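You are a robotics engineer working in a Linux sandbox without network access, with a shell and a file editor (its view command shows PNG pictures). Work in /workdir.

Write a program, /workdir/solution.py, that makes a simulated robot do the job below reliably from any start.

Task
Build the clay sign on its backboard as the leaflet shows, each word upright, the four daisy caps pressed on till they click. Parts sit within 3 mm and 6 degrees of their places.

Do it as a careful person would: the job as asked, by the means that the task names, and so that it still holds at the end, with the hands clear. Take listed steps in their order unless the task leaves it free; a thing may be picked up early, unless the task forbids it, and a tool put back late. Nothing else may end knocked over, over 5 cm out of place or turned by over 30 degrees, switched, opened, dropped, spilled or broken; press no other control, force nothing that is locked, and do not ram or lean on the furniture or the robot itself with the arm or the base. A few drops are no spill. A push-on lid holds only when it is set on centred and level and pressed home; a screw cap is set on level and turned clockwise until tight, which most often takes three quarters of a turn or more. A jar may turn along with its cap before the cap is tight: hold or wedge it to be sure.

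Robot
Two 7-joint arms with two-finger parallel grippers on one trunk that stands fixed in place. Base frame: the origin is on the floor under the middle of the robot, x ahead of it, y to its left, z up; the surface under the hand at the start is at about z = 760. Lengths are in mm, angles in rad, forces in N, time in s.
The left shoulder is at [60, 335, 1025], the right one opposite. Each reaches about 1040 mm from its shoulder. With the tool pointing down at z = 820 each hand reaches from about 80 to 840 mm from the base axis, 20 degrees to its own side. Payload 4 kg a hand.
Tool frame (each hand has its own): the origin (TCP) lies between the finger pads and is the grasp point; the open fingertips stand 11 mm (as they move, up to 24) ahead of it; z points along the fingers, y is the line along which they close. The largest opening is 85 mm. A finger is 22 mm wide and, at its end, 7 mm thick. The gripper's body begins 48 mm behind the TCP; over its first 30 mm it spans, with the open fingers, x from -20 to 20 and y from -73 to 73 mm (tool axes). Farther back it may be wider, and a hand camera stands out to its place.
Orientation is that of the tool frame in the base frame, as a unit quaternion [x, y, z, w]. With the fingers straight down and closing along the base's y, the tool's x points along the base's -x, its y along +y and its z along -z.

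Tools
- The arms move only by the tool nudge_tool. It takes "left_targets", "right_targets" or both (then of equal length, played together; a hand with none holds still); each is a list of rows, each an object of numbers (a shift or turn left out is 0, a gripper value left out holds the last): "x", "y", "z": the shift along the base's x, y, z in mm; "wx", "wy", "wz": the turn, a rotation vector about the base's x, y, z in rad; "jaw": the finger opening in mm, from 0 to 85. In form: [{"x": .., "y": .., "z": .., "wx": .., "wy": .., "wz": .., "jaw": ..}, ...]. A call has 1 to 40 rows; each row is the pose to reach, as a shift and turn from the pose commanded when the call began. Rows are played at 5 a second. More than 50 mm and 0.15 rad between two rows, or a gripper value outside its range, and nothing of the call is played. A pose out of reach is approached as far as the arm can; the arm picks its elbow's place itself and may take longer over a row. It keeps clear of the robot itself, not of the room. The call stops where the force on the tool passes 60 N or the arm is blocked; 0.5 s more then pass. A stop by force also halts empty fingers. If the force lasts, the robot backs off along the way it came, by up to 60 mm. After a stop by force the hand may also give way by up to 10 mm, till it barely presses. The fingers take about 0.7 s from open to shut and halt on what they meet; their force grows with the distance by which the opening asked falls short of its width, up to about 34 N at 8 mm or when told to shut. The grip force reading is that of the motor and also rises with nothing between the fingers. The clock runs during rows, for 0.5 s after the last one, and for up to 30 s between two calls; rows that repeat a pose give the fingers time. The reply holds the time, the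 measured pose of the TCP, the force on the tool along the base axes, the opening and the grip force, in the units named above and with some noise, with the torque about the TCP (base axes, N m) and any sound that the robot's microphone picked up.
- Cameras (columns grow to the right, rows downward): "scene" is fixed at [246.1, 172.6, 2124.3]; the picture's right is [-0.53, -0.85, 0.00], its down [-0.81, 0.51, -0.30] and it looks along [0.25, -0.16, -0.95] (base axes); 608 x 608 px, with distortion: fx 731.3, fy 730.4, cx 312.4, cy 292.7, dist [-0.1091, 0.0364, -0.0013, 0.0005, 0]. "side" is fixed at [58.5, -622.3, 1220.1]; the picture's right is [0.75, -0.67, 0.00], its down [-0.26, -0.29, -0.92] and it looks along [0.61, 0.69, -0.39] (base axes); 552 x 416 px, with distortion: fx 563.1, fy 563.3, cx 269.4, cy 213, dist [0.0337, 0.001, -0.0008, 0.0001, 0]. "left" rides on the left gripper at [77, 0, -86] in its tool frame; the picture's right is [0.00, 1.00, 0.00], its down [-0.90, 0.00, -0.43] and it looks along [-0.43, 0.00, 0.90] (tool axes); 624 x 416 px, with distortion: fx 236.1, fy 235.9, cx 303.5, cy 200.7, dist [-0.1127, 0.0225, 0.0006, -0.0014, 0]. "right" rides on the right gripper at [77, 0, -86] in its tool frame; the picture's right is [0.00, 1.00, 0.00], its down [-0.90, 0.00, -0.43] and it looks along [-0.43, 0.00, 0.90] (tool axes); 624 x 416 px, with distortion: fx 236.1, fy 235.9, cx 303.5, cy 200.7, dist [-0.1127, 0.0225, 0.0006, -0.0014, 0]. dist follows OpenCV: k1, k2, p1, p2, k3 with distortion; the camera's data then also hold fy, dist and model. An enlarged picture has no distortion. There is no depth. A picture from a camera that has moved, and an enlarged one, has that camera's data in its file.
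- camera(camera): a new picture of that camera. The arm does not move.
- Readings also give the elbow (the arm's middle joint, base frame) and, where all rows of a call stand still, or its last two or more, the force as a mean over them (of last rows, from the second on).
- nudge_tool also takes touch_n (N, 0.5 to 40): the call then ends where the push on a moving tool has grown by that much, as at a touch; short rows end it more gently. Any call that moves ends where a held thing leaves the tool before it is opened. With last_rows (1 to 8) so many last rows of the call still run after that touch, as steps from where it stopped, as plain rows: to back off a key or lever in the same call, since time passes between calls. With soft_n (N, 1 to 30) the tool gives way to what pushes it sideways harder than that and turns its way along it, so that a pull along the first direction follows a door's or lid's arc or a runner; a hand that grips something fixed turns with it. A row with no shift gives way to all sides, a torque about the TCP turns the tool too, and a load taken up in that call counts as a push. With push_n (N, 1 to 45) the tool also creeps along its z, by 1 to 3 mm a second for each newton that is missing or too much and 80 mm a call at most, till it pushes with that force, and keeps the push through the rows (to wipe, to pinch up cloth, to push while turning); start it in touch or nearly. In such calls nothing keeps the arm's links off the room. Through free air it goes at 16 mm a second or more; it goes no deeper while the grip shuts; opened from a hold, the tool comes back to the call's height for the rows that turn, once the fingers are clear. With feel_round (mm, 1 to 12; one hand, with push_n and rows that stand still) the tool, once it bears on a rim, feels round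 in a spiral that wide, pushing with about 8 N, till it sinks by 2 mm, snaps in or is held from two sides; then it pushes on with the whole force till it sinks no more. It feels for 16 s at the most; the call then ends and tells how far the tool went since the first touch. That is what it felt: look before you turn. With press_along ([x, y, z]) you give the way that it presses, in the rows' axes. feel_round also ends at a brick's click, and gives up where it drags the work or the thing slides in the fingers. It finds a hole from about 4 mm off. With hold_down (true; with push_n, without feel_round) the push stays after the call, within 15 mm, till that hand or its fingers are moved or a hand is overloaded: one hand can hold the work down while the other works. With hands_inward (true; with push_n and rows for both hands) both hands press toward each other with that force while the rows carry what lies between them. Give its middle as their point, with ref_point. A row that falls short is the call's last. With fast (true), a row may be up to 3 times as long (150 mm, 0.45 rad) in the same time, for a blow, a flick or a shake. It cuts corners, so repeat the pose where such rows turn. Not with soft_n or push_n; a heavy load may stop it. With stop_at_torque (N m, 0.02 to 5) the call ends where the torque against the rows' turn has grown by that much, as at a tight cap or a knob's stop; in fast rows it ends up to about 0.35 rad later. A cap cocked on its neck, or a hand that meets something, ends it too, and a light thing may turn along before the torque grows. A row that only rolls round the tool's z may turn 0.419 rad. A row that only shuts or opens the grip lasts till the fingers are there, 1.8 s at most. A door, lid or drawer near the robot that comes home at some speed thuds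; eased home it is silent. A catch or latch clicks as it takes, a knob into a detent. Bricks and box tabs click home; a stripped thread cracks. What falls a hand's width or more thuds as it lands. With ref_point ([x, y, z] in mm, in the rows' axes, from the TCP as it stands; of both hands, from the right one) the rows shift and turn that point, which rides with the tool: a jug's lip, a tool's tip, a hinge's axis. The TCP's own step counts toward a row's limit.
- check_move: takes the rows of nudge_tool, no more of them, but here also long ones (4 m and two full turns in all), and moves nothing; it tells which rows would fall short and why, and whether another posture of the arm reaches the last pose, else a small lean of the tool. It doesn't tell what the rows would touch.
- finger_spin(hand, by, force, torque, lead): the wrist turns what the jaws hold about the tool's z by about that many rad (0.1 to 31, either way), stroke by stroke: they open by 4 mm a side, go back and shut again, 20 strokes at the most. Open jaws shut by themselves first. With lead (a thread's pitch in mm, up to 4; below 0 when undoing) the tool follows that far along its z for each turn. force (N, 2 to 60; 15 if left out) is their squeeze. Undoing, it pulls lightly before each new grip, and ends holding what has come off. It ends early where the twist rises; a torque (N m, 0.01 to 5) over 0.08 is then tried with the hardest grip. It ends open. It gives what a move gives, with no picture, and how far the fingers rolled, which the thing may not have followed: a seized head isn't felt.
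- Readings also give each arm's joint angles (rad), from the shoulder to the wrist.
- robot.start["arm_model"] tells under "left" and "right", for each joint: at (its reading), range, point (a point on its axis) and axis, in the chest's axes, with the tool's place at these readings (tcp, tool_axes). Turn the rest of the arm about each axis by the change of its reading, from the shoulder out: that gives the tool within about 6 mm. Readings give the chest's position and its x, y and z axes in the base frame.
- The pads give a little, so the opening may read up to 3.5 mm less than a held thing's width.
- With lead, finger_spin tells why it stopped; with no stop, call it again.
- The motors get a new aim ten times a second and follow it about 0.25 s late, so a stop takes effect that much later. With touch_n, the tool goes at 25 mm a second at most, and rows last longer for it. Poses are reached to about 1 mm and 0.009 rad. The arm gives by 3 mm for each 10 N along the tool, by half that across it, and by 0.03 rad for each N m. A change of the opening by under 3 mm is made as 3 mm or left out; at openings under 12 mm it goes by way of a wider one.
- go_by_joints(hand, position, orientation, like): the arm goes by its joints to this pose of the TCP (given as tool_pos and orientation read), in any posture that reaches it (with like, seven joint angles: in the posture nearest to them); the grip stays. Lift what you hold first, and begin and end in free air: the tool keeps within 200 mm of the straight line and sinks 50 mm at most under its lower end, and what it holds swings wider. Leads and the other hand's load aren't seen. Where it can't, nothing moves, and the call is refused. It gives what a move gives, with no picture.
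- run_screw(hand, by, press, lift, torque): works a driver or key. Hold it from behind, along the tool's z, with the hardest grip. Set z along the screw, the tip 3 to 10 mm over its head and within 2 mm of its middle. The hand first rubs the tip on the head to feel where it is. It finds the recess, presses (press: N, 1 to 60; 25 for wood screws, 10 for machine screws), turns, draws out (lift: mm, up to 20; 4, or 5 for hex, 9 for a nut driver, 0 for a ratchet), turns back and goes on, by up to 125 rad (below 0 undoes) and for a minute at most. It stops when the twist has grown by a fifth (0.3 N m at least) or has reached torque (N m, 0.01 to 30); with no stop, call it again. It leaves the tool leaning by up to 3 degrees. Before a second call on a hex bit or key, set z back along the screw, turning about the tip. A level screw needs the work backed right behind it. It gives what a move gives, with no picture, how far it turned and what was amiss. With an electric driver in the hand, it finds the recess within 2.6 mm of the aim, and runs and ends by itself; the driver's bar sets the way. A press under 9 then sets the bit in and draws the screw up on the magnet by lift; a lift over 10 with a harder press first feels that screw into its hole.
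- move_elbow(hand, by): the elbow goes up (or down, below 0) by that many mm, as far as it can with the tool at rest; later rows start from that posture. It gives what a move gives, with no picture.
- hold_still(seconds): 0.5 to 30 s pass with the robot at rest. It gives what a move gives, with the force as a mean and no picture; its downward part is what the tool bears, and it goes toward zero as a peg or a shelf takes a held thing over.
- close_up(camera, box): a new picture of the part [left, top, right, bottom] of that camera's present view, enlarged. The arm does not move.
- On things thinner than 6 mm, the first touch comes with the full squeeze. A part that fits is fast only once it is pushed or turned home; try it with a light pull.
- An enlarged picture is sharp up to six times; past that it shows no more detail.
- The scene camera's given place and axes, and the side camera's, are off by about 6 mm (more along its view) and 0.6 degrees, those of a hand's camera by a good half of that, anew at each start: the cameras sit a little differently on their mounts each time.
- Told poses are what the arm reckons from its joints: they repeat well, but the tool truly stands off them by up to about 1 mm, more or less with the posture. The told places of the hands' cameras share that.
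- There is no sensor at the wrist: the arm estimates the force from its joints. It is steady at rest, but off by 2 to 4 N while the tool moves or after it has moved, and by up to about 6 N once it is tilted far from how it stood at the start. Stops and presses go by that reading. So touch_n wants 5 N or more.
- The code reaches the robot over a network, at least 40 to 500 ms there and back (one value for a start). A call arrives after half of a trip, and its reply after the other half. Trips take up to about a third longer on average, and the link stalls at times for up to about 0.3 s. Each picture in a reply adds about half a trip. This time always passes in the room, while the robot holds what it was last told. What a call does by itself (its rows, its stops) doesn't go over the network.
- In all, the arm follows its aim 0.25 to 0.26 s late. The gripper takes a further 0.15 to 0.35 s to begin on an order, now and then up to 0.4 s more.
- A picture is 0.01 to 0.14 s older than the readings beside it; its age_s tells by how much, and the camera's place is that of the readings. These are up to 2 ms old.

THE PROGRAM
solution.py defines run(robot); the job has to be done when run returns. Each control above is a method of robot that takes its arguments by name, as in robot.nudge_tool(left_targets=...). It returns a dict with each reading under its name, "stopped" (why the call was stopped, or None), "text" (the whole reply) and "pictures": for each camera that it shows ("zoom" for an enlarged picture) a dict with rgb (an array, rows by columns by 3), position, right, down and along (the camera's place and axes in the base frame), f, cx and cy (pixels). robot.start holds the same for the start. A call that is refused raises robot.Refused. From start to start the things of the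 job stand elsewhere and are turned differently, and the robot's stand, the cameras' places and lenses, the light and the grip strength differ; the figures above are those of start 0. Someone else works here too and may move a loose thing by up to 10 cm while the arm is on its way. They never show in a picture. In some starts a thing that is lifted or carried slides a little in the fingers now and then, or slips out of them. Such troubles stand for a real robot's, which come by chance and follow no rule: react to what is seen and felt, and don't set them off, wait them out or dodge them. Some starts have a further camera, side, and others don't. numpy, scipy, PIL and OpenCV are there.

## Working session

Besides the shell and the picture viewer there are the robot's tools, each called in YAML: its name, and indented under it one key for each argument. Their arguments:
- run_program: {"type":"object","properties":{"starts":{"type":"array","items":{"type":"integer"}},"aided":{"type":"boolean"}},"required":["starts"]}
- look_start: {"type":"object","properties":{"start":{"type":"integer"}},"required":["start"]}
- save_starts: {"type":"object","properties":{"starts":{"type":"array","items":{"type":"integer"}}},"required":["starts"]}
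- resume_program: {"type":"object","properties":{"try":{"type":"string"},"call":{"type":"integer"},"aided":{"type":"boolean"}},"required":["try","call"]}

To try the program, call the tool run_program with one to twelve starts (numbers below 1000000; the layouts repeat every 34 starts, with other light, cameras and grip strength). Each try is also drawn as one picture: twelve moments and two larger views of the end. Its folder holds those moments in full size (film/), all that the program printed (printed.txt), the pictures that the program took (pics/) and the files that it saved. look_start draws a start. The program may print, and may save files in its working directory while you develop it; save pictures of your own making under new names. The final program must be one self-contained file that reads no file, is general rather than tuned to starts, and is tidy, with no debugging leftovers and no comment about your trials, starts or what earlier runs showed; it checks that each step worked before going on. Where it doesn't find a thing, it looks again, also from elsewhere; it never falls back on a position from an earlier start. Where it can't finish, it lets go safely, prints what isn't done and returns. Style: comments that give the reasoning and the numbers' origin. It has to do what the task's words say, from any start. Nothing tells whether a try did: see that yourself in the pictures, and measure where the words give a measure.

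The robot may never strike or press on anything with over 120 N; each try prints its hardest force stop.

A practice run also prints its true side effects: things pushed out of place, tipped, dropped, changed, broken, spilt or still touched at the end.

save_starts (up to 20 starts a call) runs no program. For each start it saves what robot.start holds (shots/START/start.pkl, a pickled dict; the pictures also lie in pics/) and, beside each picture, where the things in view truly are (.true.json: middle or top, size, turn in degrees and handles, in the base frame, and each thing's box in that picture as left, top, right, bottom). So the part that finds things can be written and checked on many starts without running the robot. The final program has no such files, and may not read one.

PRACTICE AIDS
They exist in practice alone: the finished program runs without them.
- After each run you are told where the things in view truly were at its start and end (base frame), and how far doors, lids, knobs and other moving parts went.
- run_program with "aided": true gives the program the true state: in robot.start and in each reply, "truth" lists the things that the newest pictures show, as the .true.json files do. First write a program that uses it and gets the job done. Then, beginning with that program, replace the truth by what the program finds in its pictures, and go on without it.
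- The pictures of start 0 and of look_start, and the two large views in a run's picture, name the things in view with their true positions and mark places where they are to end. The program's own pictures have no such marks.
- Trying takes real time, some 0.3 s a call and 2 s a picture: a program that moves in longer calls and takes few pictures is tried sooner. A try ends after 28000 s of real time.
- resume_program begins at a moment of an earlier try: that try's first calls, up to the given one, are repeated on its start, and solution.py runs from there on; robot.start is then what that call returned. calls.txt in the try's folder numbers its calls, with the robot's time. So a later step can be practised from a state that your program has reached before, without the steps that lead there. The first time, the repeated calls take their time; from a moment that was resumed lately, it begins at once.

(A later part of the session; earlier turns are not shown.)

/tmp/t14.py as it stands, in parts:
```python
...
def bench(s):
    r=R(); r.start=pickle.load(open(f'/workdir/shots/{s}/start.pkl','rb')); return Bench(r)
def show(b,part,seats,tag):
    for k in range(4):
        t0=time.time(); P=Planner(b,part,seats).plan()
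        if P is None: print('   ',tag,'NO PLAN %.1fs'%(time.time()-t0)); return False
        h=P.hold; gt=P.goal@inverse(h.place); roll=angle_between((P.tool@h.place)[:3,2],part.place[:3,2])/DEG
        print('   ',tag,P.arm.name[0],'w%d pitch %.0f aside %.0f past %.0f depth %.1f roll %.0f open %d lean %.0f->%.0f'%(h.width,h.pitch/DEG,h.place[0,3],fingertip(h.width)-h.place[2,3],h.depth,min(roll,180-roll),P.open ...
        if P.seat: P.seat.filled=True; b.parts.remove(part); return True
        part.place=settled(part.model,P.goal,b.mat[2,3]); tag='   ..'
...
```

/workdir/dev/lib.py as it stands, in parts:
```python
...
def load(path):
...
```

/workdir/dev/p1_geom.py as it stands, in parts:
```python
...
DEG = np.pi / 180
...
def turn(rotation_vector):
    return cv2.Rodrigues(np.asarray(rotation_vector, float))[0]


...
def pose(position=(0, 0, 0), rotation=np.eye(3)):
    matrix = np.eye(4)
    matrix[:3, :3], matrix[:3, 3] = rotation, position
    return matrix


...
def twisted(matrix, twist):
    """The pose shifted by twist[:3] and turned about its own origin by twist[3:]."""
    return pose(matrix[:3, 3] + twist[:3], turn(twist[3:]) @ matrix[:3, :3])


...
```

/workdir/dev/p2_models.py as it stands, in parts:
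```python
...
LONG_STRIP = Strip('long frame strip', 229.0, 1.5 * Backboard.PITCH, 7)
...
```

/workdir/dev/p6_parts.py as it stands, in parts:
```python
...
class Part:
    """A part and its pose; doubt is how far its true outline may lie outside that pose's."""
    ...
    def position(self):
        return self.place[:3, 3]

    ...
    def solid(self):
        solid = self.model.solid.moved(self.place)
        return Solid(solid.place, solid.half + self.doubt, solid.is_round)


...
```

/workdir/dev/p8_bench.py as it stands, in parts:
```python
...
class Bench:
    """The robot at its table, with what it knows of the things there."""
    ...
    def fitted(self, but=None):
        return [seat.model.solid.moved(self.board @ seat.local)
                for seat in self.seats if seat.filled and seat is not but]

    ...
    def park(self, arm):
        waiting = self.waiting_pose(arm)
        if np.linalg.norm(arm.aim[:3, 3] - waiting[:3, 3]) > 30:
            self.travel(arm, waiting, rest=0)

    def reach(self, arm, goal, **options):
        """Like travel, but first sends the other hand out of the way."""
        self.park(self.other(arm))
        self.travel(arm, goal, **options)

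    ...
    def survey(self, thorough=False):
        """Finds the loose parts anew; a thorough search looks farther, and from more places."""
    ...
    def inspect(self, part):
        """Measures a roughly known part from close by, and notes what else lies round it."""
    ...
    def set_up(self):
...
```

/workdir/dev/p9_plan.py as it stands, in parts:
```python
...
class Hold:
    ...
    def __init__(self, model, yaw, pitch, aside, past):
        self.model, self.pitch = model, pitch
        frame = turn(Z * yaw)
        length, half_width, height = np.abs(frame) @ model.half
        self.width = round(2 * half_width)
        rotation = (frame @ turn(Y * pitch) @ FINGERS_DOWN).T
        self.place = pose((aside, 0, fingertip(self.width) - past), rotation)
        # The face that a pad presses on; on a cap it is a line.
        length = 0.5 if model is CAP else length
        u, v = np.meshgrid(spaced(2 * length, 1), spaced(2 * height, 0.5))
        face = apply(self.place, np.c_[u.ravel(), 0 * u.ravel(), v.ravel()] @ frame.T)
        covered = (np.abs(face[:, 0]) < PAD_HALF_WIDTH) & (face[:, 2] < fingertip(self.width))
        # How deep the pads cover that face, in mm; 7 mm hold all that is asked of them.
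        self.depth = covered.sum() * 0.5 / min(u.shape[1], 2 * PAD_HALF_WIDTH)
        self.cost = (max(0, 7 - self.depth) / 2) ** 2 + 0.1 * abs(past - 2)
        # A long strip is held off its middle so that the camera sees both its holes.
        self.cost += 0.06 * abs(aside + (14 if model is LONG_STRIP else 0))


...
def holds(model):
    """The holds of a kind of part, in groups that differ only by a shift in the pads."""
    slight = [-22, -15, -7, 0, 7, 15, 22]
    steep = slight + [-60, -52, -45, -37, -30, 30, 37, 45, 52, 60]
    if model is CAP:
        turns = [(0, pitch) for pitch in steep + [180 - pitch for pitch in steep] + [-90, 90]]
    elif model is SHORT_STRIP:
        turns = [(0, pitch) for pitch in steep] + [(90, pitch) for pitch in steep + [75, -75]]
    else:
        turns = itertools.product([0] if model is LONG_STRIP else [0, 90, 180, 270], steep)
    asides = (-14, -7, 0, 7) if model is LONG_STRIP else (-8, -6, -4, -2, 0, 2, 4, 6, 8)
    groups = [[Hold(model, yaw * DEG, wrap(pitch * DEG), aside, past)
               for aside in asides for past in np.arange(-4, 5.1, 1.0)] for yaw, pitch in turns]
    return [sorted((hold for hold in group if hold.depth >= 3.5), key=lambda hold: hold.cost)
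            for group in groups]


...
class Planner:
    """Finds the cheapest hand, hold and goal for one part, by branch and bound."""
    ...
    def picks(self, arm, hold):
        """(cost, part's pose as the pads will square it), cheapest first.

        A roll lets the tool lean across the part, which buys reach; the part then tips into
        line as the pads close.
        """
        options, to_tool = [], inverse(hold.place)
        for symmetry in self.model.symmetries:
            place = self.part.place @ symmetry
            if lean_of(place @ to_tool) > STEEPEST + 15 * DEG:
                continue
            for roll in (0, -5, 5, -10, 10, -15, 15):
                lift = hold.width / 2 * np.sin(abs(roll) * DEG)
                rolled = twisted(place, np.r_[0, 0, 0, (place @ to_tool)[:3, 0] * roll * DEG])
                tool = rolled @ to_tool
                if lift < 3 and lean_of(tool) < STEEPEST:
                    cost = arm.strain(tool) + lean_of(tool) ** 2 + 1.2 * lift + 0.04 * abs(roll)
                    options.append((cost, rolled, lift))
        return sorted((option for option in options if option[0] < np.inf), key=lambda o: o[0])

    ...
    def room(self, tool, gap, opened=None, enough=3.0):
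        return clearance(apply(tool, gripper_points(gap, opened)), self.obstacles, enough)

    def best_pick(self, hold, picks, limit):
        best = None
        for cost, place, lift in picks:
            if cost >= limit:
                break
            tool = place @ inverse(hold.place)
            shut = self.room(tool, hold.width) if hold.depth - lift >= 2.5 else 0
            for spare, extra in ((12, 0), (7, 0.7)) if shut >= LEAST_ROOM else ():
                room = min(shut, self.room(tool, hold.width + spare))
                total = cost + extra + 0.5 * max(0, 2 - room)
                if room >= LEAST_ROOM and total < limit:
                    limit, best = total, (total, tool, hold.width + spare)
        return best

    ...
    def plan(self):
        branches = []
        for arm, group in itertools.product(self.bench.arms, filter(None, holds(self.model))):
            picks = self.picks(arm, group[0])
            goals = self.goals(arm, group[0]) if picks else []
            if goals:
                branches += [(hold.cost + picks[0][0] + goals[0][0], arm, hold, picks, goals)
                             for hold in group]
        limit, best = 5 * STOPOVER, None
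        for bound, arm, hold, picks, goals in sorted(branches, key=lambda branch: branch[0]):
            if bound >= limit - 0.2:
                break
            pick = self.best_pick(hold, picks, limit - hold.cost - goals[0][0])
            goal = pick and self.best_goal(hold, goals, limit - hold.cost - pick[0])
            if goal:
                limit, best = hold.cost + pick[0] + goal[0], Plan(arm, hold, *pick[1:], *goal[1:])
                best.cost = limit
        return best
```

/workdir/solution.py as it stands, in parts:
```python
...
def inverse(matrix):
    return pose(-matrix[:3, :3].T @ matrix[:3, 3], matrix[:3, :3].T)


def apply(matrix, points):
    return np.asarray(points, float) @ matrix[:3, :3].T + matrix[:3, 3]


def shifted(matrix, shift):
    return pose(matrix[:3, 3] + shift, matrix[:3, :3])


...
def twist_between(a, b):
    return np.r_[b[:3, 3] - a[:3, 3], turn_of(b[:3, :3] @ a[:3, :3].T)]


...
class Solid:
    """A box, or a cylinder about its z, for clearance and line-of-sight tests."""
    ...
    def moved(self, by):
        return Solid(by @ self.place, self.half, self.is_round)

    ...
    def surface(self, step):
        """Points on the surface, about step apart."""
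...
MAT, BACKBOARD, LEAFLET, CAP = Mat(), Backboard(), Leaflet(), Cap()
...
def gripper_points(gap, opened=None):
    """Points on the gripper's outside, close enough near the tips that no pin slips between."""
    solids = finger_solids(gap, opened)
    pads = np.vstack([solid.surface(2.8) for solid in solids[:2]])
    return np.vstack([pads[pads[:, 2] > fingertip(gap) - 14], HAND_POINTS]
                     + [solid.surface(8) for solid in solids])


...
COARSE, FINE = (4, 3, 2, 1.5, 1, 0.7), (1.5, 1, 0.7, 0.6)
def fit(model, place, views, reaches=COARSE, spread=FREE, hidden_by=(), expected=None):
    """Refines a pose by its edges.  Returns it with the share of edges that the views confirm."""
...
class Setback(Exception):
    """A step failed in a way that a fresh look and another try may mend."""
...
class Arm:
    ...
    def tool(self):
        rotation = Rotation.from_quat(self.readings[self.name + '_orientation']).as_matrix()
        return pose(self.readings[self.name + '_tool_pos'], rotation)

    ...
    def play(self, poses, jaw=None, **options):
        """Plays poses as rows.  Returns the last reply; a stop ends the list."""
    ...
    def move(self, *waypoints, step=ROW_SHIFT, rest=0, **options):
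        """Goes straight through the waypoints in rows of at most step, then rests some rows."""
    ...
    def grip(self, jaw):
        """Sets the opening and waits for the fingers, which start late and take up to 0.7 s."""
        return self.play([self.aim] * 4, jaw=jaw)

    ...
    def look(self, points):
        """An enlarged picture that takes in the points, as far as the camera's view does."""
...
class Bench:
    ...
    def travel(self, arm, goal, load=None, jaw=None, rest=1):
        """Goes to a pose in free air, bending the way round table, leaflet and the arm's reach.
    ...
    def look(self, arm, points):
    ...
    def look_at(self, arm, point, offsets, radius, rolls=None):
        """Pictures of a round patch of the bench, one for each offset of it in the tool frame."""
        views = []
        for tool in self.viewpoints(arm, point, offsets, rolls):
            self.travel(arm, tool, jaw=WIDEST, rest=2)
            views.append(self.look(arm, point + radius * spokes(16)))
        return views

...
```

```bash
cd /workdir; cat dev/z_spy.py dev/lib.py dev/mont.py dev/x_collect.py; cat /tmp/t14.py; ls runs; nproc; free -g
```

```text
# ---- dev harness: logs calls and keeps replies for offline replay
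import pickle as _pickle, time as _time, traceback as _tb
_job_run = run
class _Spy:
    def __init__(s, robot):
        s._r = robot; s.start = robot.start; s.Refused = robot.Refused
        s.log = open('log.txt', 'w'); s.out = open('replies.pkl', 'wb'); s.n = 0
        _pickle.dump(('start', {}, robot.start), s.out)
    def __getattr__(s, name):
        def call(**k):
            s.n += 1
            brief = {a: ((len(v), {q: round(w, 3) for q, w in v[-1].items()}) if a.endswith('_targets') else v) for a, v in k.items()}
            s.log.write('#%d %s %s\n' % (s.n, name, brief))
            try:
                r = getattr(s._r, name)(**k)
            except s.Refused as e:
                s.log.write('   REFUSED %s\n' % e); s.log.flush(); _pickle.dump((name, k, str(e)), s.out); raise
            _pickle.dump((name, k, r), s.out); s.out.flush()
            if name not in ('close_up', 'camera'):
                hand = k.get('hand') or ('left' if 'left_targets' in k else 'right')
                lines = [l for l in r['text'].split('\n') if not l.startswith(('left_', 'right_', 'chest', 'truth'))]
                s.log.write('   %s | %s\n' % (' '.join('%s' % r.get(hand + '_' + q) for q in ('tool_pos', 'contact_force', 'moment', 'finger_gap', 'gripper_force', 'joint angles')), ' / '.join(lines)))
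            s.log.flush()
            return r
        return call
def run(robot):
    np.set_printoptions(precision=2, suppress=True, linewidth=200)
    spy = _Spy(robot)
    import builtins
    def note(*a):
        spy.log.write('>> ' + ' '.join(str(x) for x in a) + '\n'); spy.log.flush()
    builtins.NOTE = note
    _job_run(spy)
import glob,os,pickle,json
_d=os.path.dirname(os.path.abspath(__file__))
for _f in sorted(glob.glob(_d+'/p[0-9]*.py')): exec(compile(open(_f).read(),_f,'exec'))
np.set_printoptions(precision=2,suppress=True,linewidth=200)
def draw(view,items,scale=1,crop=None,size=None):
    im=view.rgb[:,:,::-1].astype(np.uint8).copy()
    o=np.zeros(2)
    if crop is not None:
        c=view.project(np.array(crop[0],float)); r=crop[1]*view.focal[0]/((crop[0]-view.eye)@view.camera[:3,2])
        scale=size/(2*r); o=c-r
        im=cv2.warpAffine(im,np.array([[scale,0,-o[0]*scale],[0,scale,-o[1]*scale]]),(size,size),flags=cv2.INTER_CUBIC)
    elif scale!=1: im=cv2.warpAffine(im,np.array([[scale,0,0],[0,scale,0.]]),tuple(int(v*scale) for v in view.size),flags=cv2.INTER_CUBIC)
    for m,T in items:
        rows=m.seen((view.eye-T[:3,3])@T[:3,:3]); P=apply(T,rows[:,:3]); ok=view.shows(P)
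        for p in (view.project(P[ok])-o)*scale: cv2.circle(im,(int(p[0]*16),int(p[1]*16)),14,(255,0,255),-1,cv2.LINE_AA,4)
    return im
def load(path):
    d=pickle.load(open(path,'rb')); groups={}
    for s in d['shots']:
        v=View(s,s['tool'],s['gap'],d['corr'][s['hand']]); v.hand=s['hand']
        mat=d['mat']; corners = apply(mat, [-MAT.half * (1, 1, 0), MAT.half * (1, 1, 0)])
        v.cover=cover_colour(v,level_grid(corners.min(0) + 8, corners.max(0) - 8, mat[2, 3], 3.0),60)
        groups.setdefault(s['tag'],[]).append(v)
    d['groups']=groups; d['T']={(t['name'],tuple(t['centre'])):t for t in d['truth']}
    return d
def sets(): return sorted(glob.glob('/workdir/runs/00[6-9]*/shots.pkl'))
def grid_image(ims,cols,out):
    ims=list(ims)
    while len(ims)%cols: ims.append(np.zeros_like(ims[0]))
    cv2.imwrite(out,np.vstack([np.hstack(ims[i:i+cols]) for i in range(0,len(ims),cols)]))
import sys,cv2,numpy as np
def mont(files,out,cols,w=520,rot=False,label=True):
    ims=[]
    for f in files:
        i=cv2.imread(f) if isinstance(f,str) else f
        if rot: i=np.ascontiguousarray(i[::-1,::-1])
        h=int(w*2/3); s=min(w/i.shape[1],h/i.shape[0]); i=cv2.resize(i,None,fx=s,fy=s,interpolation=cv2.INTER_AREA if s<1 else cv2.INTER_CUBIC)
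        c=np.zeros((h,w,3),np.uint8); c[:i.shape[0],:i.shape[1]]=i[:h,:w]
        if label and isinstance(f,str): cv2.putText(c,f.split('/')[-1][:-4],(3,14),0,.5,(0,255,255),1)
        ims.append(c)
    while len(ims)%cols: ims.append(np.zeros_like(ims[0]))
    cv2.imwrite(out,np.vstack([np.hstack(ims[i:i+cols]) for i in range(0,len(ims),cols)]))
if __name__=='__main__':
    mont(sys.argv[4:],sys.argv[1],int(sys.argv[2]),abs(int(sys.argv[3])),rot=int(sys.argv[3])<0)

import pickle
def run(robot):
    np.set_printoptions(precision=2,suppress=True,linewidth=200)
    shots=[]; tag=['']; truth={}
    def keep(r):
        for t in r.get('truth') or []:
            if isinstance(t,dict) and 'centre' in t: truth[(t['name'],tuple(t['centre']))]=t
    keep(robot.start)
    class Spy:
        def __getattr__(s,n): return getattr(robot,n)
        def close_up(s,**k):
            r=robot.close_up(**k); a=b.arms[k['camera']=='right']; keep(r)
            shots.append(dict(r['pictures']['zoom'],tag=tag[0],hand=a.name,tool=a.tool,gap=a.gap)); return r
    b=Bench(Spy())
    b.find_boards()
    for arm in b.arms:
        tag[0]='calib'; b.calibrate(arm)
        print(arm.name,'corr',arm.correction[:3,3],turn_of(arm.correction[:3,:3])/DEG,'board',b.board[:3,3],turn_of(b.board[:3,:3])/DEG,robot_time(b))
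        tag[0]='survey'
        for y in (-110,90):
            b.look_at(arm,apply(b.mat,(-165*arm.side,y,0)),[(10,0,215)],260,(0.0,10*DEG,20*DEG))
        done=0
        for t in sorted(truth.values(),key=lambda t:-t.get('tilt',0)):
            p=np.array(t['centre'])
            if t['name'][:4] not in('shor','dais','word') or (t['name'][:4] in('word','long'))!=(arm.side>0): continue
            if arm.side>0 and done>=2 or done>=5: break
            done+=1; tag[0]=(t['name'],tuple(t['centre']))
            v=b.look_at(arm,p,[(60,75,85),(60,-75,85),(-5,0,60)],55)
            if not v: print('no view',t)
    print('done',robot_time(b))
    pickle.dump(dict(shots=shots,truth=list(truth.values()),corr={a.name:a.correction for a in b.arms},board=b.board,mat=b.mat),open('shots.pkl','wb'))
def robot_time(b): return b.arms[0].readings['clock']
import sys; sys.path.insert(0,'/workdir/dev')
from lib import *
import time
class R: pass
def bench(s):
    r=R(); r.start=pickle.load(open(f'/workdir/shots/{s}/start.pkl','rb')); return Bench(r)
def show(b,part,seats,tag):
    for k in range(4):
        t0=time.time(); P=Planner(b,part,seats).plan()
        if P is None: print('   ',tag,'NO PLAN %.1fs'%(time.time()-t0)); return False
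        h=P.hold; gt=P.goal@inverse(h.place); roll=angle_between((P.tool@h.place)[:3,2],part.place[:3,2])/DEG
        print('   ',tag,P.arm.name[0],'w%d pitch %.0f aside %.0f past %.0f depth %.1f roll %.0f open %d lean %.0f->%.0f'%(h.width,h.pitch/DEG,h.place[0,3],fingertip(h.width)-h.place[2,3],h.depth,min(roll,180-roll),P.opening,lean_of(P.tool)/DEG,lean_of(gt)/DEG),P.seat.name if P.seat else ('stop %s tilt %.0f low %.1f'%(P.goal[:2,3].round(),angle_between(P.goal[:3,2],Z)/DEG,apply(P.goal,part.model.solid.surface(5))[:,2].min()-b.mat[2,3])),'cost %.1f %.1fs'%(P.cost,time.time()-t0))
        if P.seat: P.seat.filled=True; b.parts.remove(part); return True
        part.place=settled(part.model,P.goal,b.mat[2,3]); tag='   ..'
def settled(model,goal,z):
    n=regrips_left(model,goal)[0]; a=goal[:3,2]
    t=Z*np.sign(a[2]) if n!=1 else unit(a*(1,1,0))
    p=pose(goal[:3,3],turn_onto(a,t)@goal[:3,:3]); p[2,3]+=z-apply(p,model.solid.surface(5))[:,2].min(); return p
if __name__=='__main__':
  for f in sets():
    s=int(f.split('start')[1].split('/')[0])
    if str(s) not in sys.argv[1:]: continue
    d=load(f); vs=d['groups']['survey']; b=bench(s); b.board=d['board']
    b.mat,sc=fit(MAT,d['mat'],vs,WIDE+COARSE,ON_ITS_LEVEL); b.leaflet=find_leaflet(vs,b.mat)
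    b.parts=survey(vs,b.mat,110,b.lookalikes()); print('==',s)
    for step in b.steps:
        for _ in step:
            part=[p for p in b.parts if p.model is step[0].model][0]
            for tag,g in d['groups'].items():
                if len(tag)==2 and np.linalg.norm(part.position-tag[1])<15:
                    for v in g: v.cover=v.cover if v.cover is not None else vs[0].cover
                    part.place=measure(part.model,g,part.position,24,b.mat,b.lookalikes())[0]
            if not show(b,part,[x for x in step if not x.filled],'%s %s t%.0f'%(part.model.name[:5],part.position[:2].round(),angle_between(part.place[:3,2],Z)/DEG)): b.parts.remove(part)
003_start0
004_start0
005_start0
006_start1
006_start18
007_start0
007_start24
007_start28
007_start3
007_start31
007_start33
007_start6
007_start8
008_start0
008_start28
008_start31
008_start6
008_start8
2
               total        used        free      shared  buff/cache   available
Mem:               3           0           3           0           0           3
Swap:              0           0           0
```

View /workdir/start0/pics/000_scene.png

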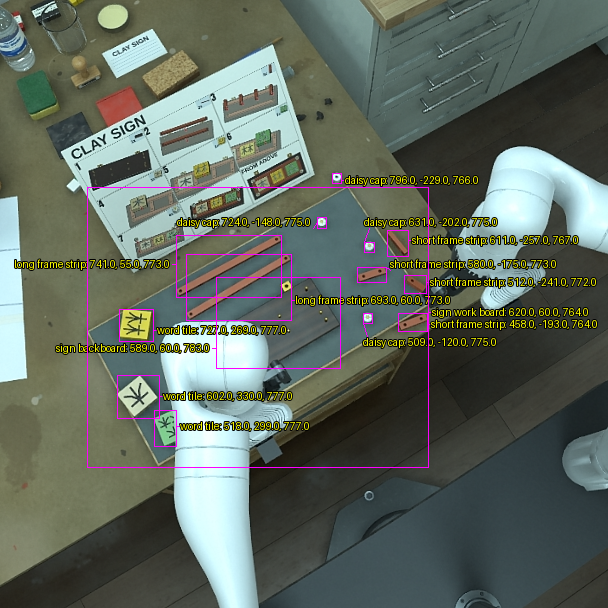

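```bash
cd /workdir; cat > /tmp/t15.py <<'EOF'
import sys; sys.path.insert(0,'/workdir/dev')
from lib import *
class R: pass
for s in (1,3,21,33):
    r=R(); r.start=pickle.load(open(f'/workdir/shots/{s}/start.pkl','rb')); b=Bench(r)
    a=b.arms[0]; print(s,a.shoulder,a.upper_arm,a.forearm,a.hand_length,a.reach,b.arms[1].shoulder)
    T={}
    for f in glob.glob(f'/workdir/shots/{s}/pics/*.true.json'):
        d=json.load(open(f))
        for t in (d if isinstance(d,list) else d.get('things',[])):
            if 'long' in t['name'] or 'board' in t['name']: T[(t['name'],tuple(t.get('centre',t.get('top',[]))))]={k:v for k,v in t.items() if k not in('box','name')}
    for k,v in T.items(): print('  ',k[0],v)
EOF
python3 /tmp/t15.py; ls shots | tr '\n' ' '; cat /tmp/t2.py | head -30
```

```text
1 [  60.37  335.29 1025.  ] 420.81077695325246 314.44020099217596 309.50016155084637 721.2509779454284 [  58.13 -335.21 1025.  ]
   long frame strip {'centre': [743.0, 10.0, 773.0], 'size': [229.0, 14.0, 9.0], 'yaw': -89.0, 'tilt': 0, 'foot_top_z': [769.0, 778.0]}
   long frame strip {'centre': [791.0, 5.0, 773.0], 'size': [229.0, 14.0, 9.0], 'yaw': -91.0, 'tilt': 0, 'foot_top_z': [769.0, 778.0]}
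   sign backboard {'centre': [639.0, 10.0, 783.0], 'size': [256.0, 130.0, 29.0], 'yaw': -90.0, 'tilt': 0, 'foot_top_z': [769.0, 798.0]}
   sign work board {'centre': [670.0, 10.0, 764.0], 'size': [600.0, 300.0, 9.0], 'yaw': -90.0, 'tilt': 0, 'foot_top_z': [760.0, 769.0]}
3 [  58.97  335.29 1024.8 ] 420.7826636162664 314.37310635612585 309.50027463638867 721.1557699723922 [  59.03 -335.31 1024.8 ]
   long frame strip {'centre': [743.0, 110.0, 773.0], 'size': [229.0, 14.0, 9.0], 'yaw': -89.0, 'tilt': 0, 'foot_top_z': [769.0, 778.0]}
   long frame strip {'centre': [791.0, 105.0, 773.0], 'size': [229.0, 14.0, 9.0], 'yaw': -91.0, 'tilt': 0, 'foot_top_z': [769.0, 778.0]}
   sign backboard {'centre': [639.0, 110.0, 783.0], 'size': [256.0, 130.0, 29.0], 'yaw': -90.0, 'tilt': 0, 'foot_top_z': [769.0, 798.0]}
   sign work board {'centre': [670.0, 110.0, 764.0], 'size': [600.0, 300.0, 9.0], 'yaw': -90.0, 'tilt': 0, 'foot_top_z': [760.0, 769.0]}
21 [  59.67  335.49 1024.8 ] 420.80459835890576 314.4621121852361 309.50012924068386 721.2667105441419 [  60.23 -335.31 1024.8 ]
   long frame strip {'centre': [743.0, 110.0, 773.0], 'size': [229.0, 14.0, 9.0], 'yaw': -89.0, 'tilt': 0, 'foot_top_z': [769.0, 778.0]}
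   long frame strip {'centre': [791.0, 105.0, 773.0], 'size': [229.0, 14.0, 9.0], 'yaw': -91.0, 'tilt': 0, 'foot_top_z': [769.0, 778.0]}
   sign backboard {'centre': [639.0, 110.0, 783.0], 'size': [256.0, 130.0, 29.0], 'yaw': -90.0, 'tilt': 0, 'foot_top_z': [769.0, 798.0]}
   sign work board {'centre': [670.0, 110.0, 764.0], 'size': [600.0, 300.0, 9.0], 'yaw': -90.0, 'tilt': 0, 'foot_top_z': [760.0, 769.0]}
33 [  61.17  335.29 1024.9 ] 420.77168393322285 314.4418070168151 309.50093699373514 721.213490950038 [  56.23 -333.81 1024.9 ]
   long frame strip {'centre': [743.0, -90.0, 773.0], 'size': [229.0, 14.0, 9.0], 'yaw': -89.0, 'tilt': 0, 'foot_top_z': [769.0, 778.0]}
   long frame strip {'centre': [791.0, -95.0, 773.0], 'size': [229.0, 14.0, 9.0], 'yaw': -91.0, 'tilt': 0, 'foot_top_z': [769.0, 778.0]}
   sign backboard {'centre': [639.0, -90.0, 783.0], 'size': [256.0, 130.0, 29.0], 'yaw': -90.0, 'tilt': 0, 'foot_top_z': [769.0, 798.0]}
   sign work board {'centre': [670.0, -90.0, 764.0], 'size': [600.0, 300.0, 9.0], 'yaw': -90.0, 'tilt': 0, 'foot_top_z': [760.0, 769.0]}
0 1 10 11 12 13 14 15 16 17 18 19 2 20 21 22 23 24 25 26 27 28 29 3 30 31 32 33 34 35 4 5 6 7 8 9 import json,glob,pickle
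for s in range(36):
    th={}
    for f in glob.glob(f'shots/{s}/pics/*.true.json'):
        for t in json.load(open(f))['things']:
            th[(t['name'],tuple(t['centre']))]=t
    wb=[t for t in th.values() if t['name']=='sign work board'][0]
    bb=[t for t in th.values() if t['name']=='sign backboard'][0]
    c=wb['centre']
    print('==',s,wb['centre'],wb['yaw'],'bb',bb['centre'],bb['yaw'],len(th))
    out=[]
    for k in sorted(th):
        t=th[k]
        if t['name'][:4] in('sign',): continue
        if t['name'][:4]=='long' : 
            out.append(f"L({t['centre'][0]-c[0]:.0f},{t['centre'][1]-c[1]:.0f},{t['yaw']:.0f})");continue
        n={'dais':'C','shor':'S','word':'T'}.get(t['name'][:4],t['name'])
        out.append(f"{n}({t['centre'][0]-c[0]:.0f},{t['centre'][1]-c[1]:.0f},{t['centre'][2]:.0f}"+(f" y{t['yaw']:.0f}" if n!='C' else '')+(f" TILT{t['tilt']}" if t['tilt'] else '')+")")
    print('   ',' '.join(out))
```

```bash
cd /workdir; python3 - <<'EOF'
import re
p='dev/p9_plan.py'; s=open(p).read()
s=s.replace("""        self.cost = (max(0, 7 - self.depth) / 2) ** 2 + 0.1 * abs(past - 2)
""","""        self.deepest = np.ptp(v.ravel()[covered]) + 0.5 if covered.any() else 0.0
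        self.cost = (max(0, 7 - self.depth) / 2) ** 2 + 0.1 * abs(past - 2)
""")
s=s.replace("""    asides = (-14, -7, 0, 7) if model is LONG_STRIP else (-8, -6, -4, -2, 0, 2, 4, 6, 8)
""","""    asides = range(-21, 22, 7) if model is LONG_STRIP else range(-8, 9, 2)
""")
s=s.replace("""        A roll lets the tool lean across the part, which buys reach; the part then tips into
        line as the pads close.
""","""        A roll lets the tool lean across the part, which buys reach; as the pads close, the part
        tips into line over its lower edge, and its middle rises by lift.
""")
s=s.replace("""            for roll in (0, -5, 5, -10, 10, -15, 15):
                lift = hold.width / 2 * np.sin(abs(roll) * DEG)
                rolled = twisted(place, np.r_[0, 0, 0, (place @ to_tool)[:3, 0] * roll * DEG])
""","""            for roll in (0, -4, 4, -8, 8, -12, 12, -16, 16):
                lift = hold.width / 2 * np.sin(abs(roll) * DEG)
                rolled = twisted(place, np.r_[0, 0, lift, (place @ to_tool)[:3, 0] * roll * DEG])
""")
s=s.replace("""            shut = self.room(tool, hold.width) if hold.depth - lift >= 2.5 else 0
""","""            # The higher pad has to catch the part's upper edge before that rises.
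            shut = self.room(tool, hold.width) if hold.deepest - 2 * lift >= 2 else 0
""")
s=s.replace("""                best.cost = limit
""","""                best.cost = limit  # NOTE(
""")
open(p,'w').write(s)
EOF
cat > /tmp/t16.py <<'EOF'
exec(open('/tmp/t14.py').read().split("if __name__")[0])
for s,y in ((1,10),(3,110),(33,-90)):
    b=bench(s); R90=turn(-Z*np.pi/2)
    b.mat=pose((670,y,769),R90); b.board=pose((630,y,781),R90); b.leaflet=pose((850,y,760),R90)
    b.parts=[Part(LONG_STRIP,pose((743,y,773.5),turn(-Z*89*DEG)),1),Part(LONG_STRIP,pose((791,y-5,773.5),turn(-Z*91*DEG)),1)]
    for part in list(b.parts): show(b,part,[x for x in b.steps[0] if not x.filled],str(part.position))
EOF
python3 /tmp/t16.py
```

```text
    [743.   10.  773.5] l w14 pitch -7 aside -14 past 0 depth 6.2 roll 4 open 26 lean 8->7 lower long strip cost 3.5 0.4s
    [791.    5.  773.5] l w14 pitch -7 aside -14 past -2 depth 4.2 roll 12 open 26 lean 14->7 upper long strip cost 7.8 0.6s
    [743.  110.  773.5] l w14 pitch 0 aside -14 past 2 depth 6.5 roll 4 open 26 lean 4->0 lower long strip cost 1.4 0.2s
    [791.  105.  773.5] l w14 pitch 0 aside -14 past 1 depth 5.5 roll 12 open 26 lean 12->0 upper long strip cost 4.0 0.2s
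    [743.  -90.  773.5] r w14 pitch 0 aside -14 past 2 depth 6.5 roll 4 open 26 lean 4->0 lower long strip cost 1.6 0.1s
    [791.  -95.  773.5] r w14 pitch 0 aside -14 past 1 depth 5.5 roll 12 open 26 lean 12->0 upper long strip cost 4.2 0.2s
```

```bash
cd /workdir; cat > dev/p9z_job.py <<'EOF'

# ---------------------------------------------------------------------------------------------
# Handling one part
# ---------------------------------------------------------------------------------------------

TOUCH = 6.0  # N; the least that stands clear of the force estimate's drift
SQUEEZE = 8.0  # asking this much less than a part's width gives the full grip


def lower(arm, goal):
    """Goes down to a pose by touch, the last centimetre slowly.  Returns the height left."""
    near = shifted(goal, 10 * Z)
    if arm.aim[2, 3] < near[2, 3] + 2 or not arm.move(near, step=5, touch_n=TOUCH)['stopped']:
        arm.move(goal, step=1.5, rest=1, touch_n=TOUCH)
    NOTE('lower', arm.name, 'left', arm.tool[2, 3] - goal[2, 3], arm.readings['stopped'], arm.force)
    return arm.tool[2, 3] - goal[2, 3]


class Handling:
    """Carries out a plan: takes the part, and sets it on its seat or down for a new grip."""

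    def __init__(self, bench, part, plan):
        self.bench, self.part, self.model = bench, part, part.model
        self.plan, self.arm, self.seat = plan, plan.arm, plan.seat
        self.held = plan.hold.place  # the part's pose in the tool frame

    @property
    def place(self):
        return self.arm.tool @ self.held

    def surroundings(self, place, margin):
        """Points round a part, for a picture to take in."""
        return apply(place, Solid(pose(), self.model.half + margin).surface(20))

    def take(self):
        bench, arm, plan = self.bench, self.arm, self.plan
        lowest = apply(plan.tool, gripper_points(plan.opening))[:, 2].min()
        above = shifted(plan.tool, Z * max(bench.cruise_z - lowest, 25))
        bench.reach(arm, above, jaw=plan.opening, rest=3)
        view = bench.look(arm, self.surroundings(self.part.place, 12))
        place, score = fit(self.model, self.part.place, [view], (2, 1.5) + FINE,
                           (1, 1, 0.5, 0.02, 0.02, 0.02))
        NOTE('pre-grasp', score, twist_between(self.part.place, place))
        if score < 0.4:
            raise Setback('the %s has been moved' % self.model.name)
        left = lower(arm, plan.tool)
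        if left > 2:
            raise Setback('the fingers met something beside the %s' % self.model.name)
        arm.grip(plan.hold.width - SQUEEZE)
        NOTE('gripped', arm.gap, plan.hold.width, arm.force)
        if not -4.5 < arm.gap - plan.hold.width < 2:
            arm.grip(plan.opening)
            raise Setback('the fingers did not close on the %s' % self.model.name)
        self.held = inverse(arm.tool) @ plan.tool @ plan.hold.place
        self.held[1, 3] = 0
        bench.parts.remove(self.part)

    def carry(self, place, rest=2):
        self.bench.travel(self.arm, place @ inverse(self.held), rest=rest,
                          load=apply(self.held, self.model.solid.surface(8)))

    def let_go(self):
        self.arm.grip(self.plan.hold.width + OPEN_BY)
        self.arm.move(shifted(self.arm.aim, 30 * Z), step=10)

    def stop_over(self):
        goal = self.plan.goal
        self.carry(shifted(goal, Z * (self.bench.cruise_z - self.bench.mat[2, 3])))
        lower(self.arm, goal @ inverse(self.held))
        self.part.place, self.part.doubt = self.place, 5
        self.bench.parts.insert(0, self.part)
        self.let_go()

    def sight(self):
        """Measures the held part and the backboard in one picture.  Returns the latter's pose."""
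        bench, arm = self.bench, self.arm
        target = bench.board @ self.seat.local
        view = bench.look(arm, np.vstack([self.surroundings(self.place, 10),
                                          self.surroundings(target, 35)]))
        place, score = fit(self.model, self.place, [view], COARSE, (2, 0.7, 0.7, 0.02, 0.04, 0.02),
                           axes=arm.tool[:3, :3])
        hidden_by = bench.fitted() + [self.model.solid.moved(place)]
        board, board_score = fit(BACKBOARD, bench.board, [view], (2,) + FINE,
                                 (1, 1, 0.3, 1e-3, 1e-3, 0.004), hidden_by)
        NOTE('sight', score, twist_between(self.held, inverse(arm.tool) @ place) * (1, 1, 1, 57, 57, 57), board_score, twist_between(bench.board, board) * (1, 1, 1, 57, 57, 57))
        self.held = inverse(arm.tool) @ place
        return board

    def install(self):
        bench, arm, seat = self.bench, self.arm, self.seat
        on_board = inverse(bench.board) @ self.plan.goal
        hover = Z * (seat.entry + 6)
        aside = (self.plan.goal @ inverse(self.held))[:3, 0] * (1, 1, 0) * (-16 if self.model is CAP else 0)
        self.carry(shifted(self.plan.goal, hover + aside), rest=3)
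        board = self.sight()
        goal = board @ on_board @ inverse(self.held)
        arm.move(shifted(goal, hover), step=10, rest=2)
        NOTE('aligned', twist_between(shifted(goal, hover), arm.tool) * (1, 1, 1, 57, 57, 57))
        if self.model is CAP:
            left = lower(arm, goal)
            reply = arm.play([arm.aim] * 10, push_n=40)
            NOTE('pressed', arm.tool[2, 3] - goal[2, 3], reply)
        else:
            arm.move(shifted(goal, Z * (seat.entry - 4)), step=1.5, touch_n=TOUCH)
            left = lower(arm, goal)
        self.let_go()
        views = bench.look_at(arm, (bench.board @ seat.local)[:3, 3], INSPECTIONS[0][:2], np.linalg.norm(self.model.half) + 25)
        place, score = fit(self.model, bench.board @ seat.local, views, COARSE, hidden_by=bench.fitted())
        NOTE('verify', seat.name, score, twist_between(bench.board @ seat.local, place) * (1, 1, 1, 57, 57, 57))
        seat.filled = True


def run(robot):
    bench = Bench(robot)
    bench.set_up()
    NOTE('board', bench.board[:3, 3], 'leaflet', bench.leaflet[:3, 3], [(p.model.name, p.position) for p in bench.parts])
    for step in bench.steps:
        for _ in range(4 * len(step)):
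            seats = [seat for seat in step if not seat.filled]
            if not seats:
                break
            try:
                parts = [part for part in bench.parts if part.model is step[0].model][:len(seats)]
                if not parts:
                    bench.survey()
                    continue
                part = parts[0] if step[0].model is not LONG_STRIP else min(parts, key=lambda part: part.position[0])
                bench.inspect(part)
                plan = Planner(bench, part, seats).plan()
                NOTE('PLAN', part.model.name, part.position, part.place[:3, 2], plan and (plan.arm.name, plan.hold.pitch / DEG, plan.hold.place[:3, 3], plan.hold.depth, plan.seat and plan.seat.name, plan.cost))
                handling = Handling(bench, part, plan)
                handling.take()
                handling.install() if plan.seat else handling.stop_over()
            except Setback as setback:
                print(setback)
                NOTE('SETBACK', setback)
                bench.survey()
    for arm in bench.arms:
        bench.park(arm)
EOF
cat > build.sh <<'EOF'
#!/bin/bash
# dev build: ./build.sh ; final build: ./build.sh final
cd /workdir
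if [ "$1" = final ]; then cat dev/p[0-9]*.py | grep -v '^ *NOTE(' | grep -v '# NOTE($' > solution.py
else cat dev/p[0-9]*.py dev/z_spy.py > solution.py; fi
python3 -m py_compile solution.py
EOF
chmod +x build.sh; ./build.sh; ls dev/p[0-9]*.py
```

```text
dev/p0_head.py
dev/p1_geom.py
dev/p2_models.py
dev/p3_grip.py
dev/p4_vision.py
dev/p5_scene.py
dev/p6_parts.py
dev/p7_arm.py
dev/p8_bench.py
dev/p9_plan.py
dev/p9z_job.py
```

run_program:
  starts: [2,4]

```text
start 2: the program ran to its end; ended at 642 s after 357 calls; force stops 0; side effects: none; picture: runs/009_start2/film.png
truly, at the start (base frame, mm): long frame strip middle [693.0, 60.0, 773.0], turned -89.0 degrees; long frame strip middle [741.0, 55.0, 773.0], turned -91.0 degrees; short frame strip middle [551.0, -142.0, 773.0], turned 79.0 degrees; short frame strip middle [655.0, -244.0, 770.0], turned -71.0 degrees; short frame strip middle [581.0, -243.0, 772.0], turned -49.0 degrees; short frame strip middle [476.0, 31.0, 773.0], turned 152.0 degrees; word tile middle [653.0, 369.0, 774.0], turned 81.0 degrees; word tile middle [712.0, 250.0, 777.0], turned -95.0 degrees; word tile middle [491.0, 246.0, 777.0], turned -76.0 degrees; daisy cap middle [481.0, -190.0, 775.0], turned -71.0 degrees; daisy cap middle [680.0, -87.0, 775.0], turned 14.0 degrees; daisy cap middle [754.0, -120.0, 775.0], turned 18.0 degrees; daisy cap middle [757.0, -230.0, 775.0], turned -126.0 degrees; sign backboard middle [589.0, 60.0, 783.0], turned -90.0 degrees; sign work board middle [620.0, 60.0, 764.0], turned -90.0 degrees
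truly, at the end (base frame, mm): long frame strip middle [539.0, 76.0, 799.0], turned -92.0 degrees; long frame strip middle [605.0, 62.0, 785.0], turned -85.0 degrees; short frame strip middle [578.0, -48.0, 785.0], turned 95.0 degrees; short frame strip middle [567.0, 95.0, 785.0], turned 95.0 degrees; short frame strip middle [573.0, 24.0, 785.0], turned 95.0 degrees; short frame strip middle [561.0, 167.0, 785.0], turned -85.0 degrees; word tile middle [597.0, 137.0, 798.0], turned -84.0 degrees; word tile middle [582.0, 63.0, 798.0], turned -84.0 degrees; word tile middle [584.0, -10.0, 794.0], turned -85.0 degrees; daisy cap middle [615.0, -45.0, 798.0], turned 21.0 degrees; daisy cap middle [526.0, 214.0, 775.0], turned -95.0 degrees; daisy cap middle [526.0, -40.0, 788.0], turned 139.0 degrees; daisy cap middle [639.0, 194.0, 775.0], turned 75.0 degrees
truly, parts that move: cat's head turns from -20 (shut) to 20 (open) degrees: -0 at the start, -0 to -0 on the way, -0 at the end
the left hand did not get through (stopped in row 4 (left hand): the held thing left the tool; the commanded pose is now the measured one)

start 4: the program ran to its end; ended at 574 s after 334 calls; force stops 0; side effects: none; picture: runs/009_start4/film.png
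truly, at the start (base frame, mm): long frame strip middle [593.0, -40.0, 773.0], turned -89.0 degrees; long frame strip middle [641.0, -45.0, 773.0], turned -91.0 degrees; short frame strip middle [556.0, -283.0, 773.0], turned 84.0 degrees; short frame strip middle [603.0, -326.0, 773.0], turned -65.0 degrees; short frame strip middle [379.0, -143.0, 773.0], turned -30.0 degrees; short frame strip middle [544.0, -220.0, 773.0], turned 34.0 degrees; word tile middle [500.0, 153.0, 777.0], turned -88.0 degrees; word tile middle [636.0, 143.0, 777.0], turned 28.0 degrees; word tile middle [391.0, 208.0, 777.0], turned -176.0 degrees; daisy cap middle [357.0, -330.0, 766.0], turned 17.0 degrees; daisy cap middle [443.0, -328.0, 775.0], turned 13.0 degrees; daisy cap middle [664.0, -244.0, 775.0], turned -172.0 degrees; daisy cap middle [459.0, -294.0, 775.0], turned 110.0 degrees; sign backboard middle [489.0, -40.0, 783.0], turned -90.0 degrees; sign work board middle [520.0, -40.0, 764.0], turned -90.0 degrees
truly, at the end (base frame, mm): long frame strip middle [445.0, -40.0, 785.0], turned -90.0 degrees; long frame strip middle [517.0, -39.0, 785.0], turned -90.0 degrees; short frame strip middle [481.0, -3.0, 785.0], turned -89.0 degrees; short frame strip middle [480.0, 68.0, 785.0], turned 90.0 degrees; short frame strip middle [480.0, -74.0, 785.0], turned -90.0 degrees; short frame strip middle [481.0, -146.0, 785.0], turned -89.0 degrees; word tile middle [480.0, 33.0, 789.0], turned -90.0 degrees; word tile middle [480.0, -38.0, 789.0], turned -89.0 degrees; word tile middle [481.0, -111.0, 789.0], turned -89.0 degrees; daisy cap middle [445.0, -147.0, 798.0], turned 23.0 degrees; daisy cap middle [517.0, 68.0, 798.0], turned 12.0 degrees; daisy cap middle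 [444.0, 68.0, 797.0], turned 161.0 degrees; daisy cap middle [518.0, -146.0, 798.0], turned -88.0 degrees
```

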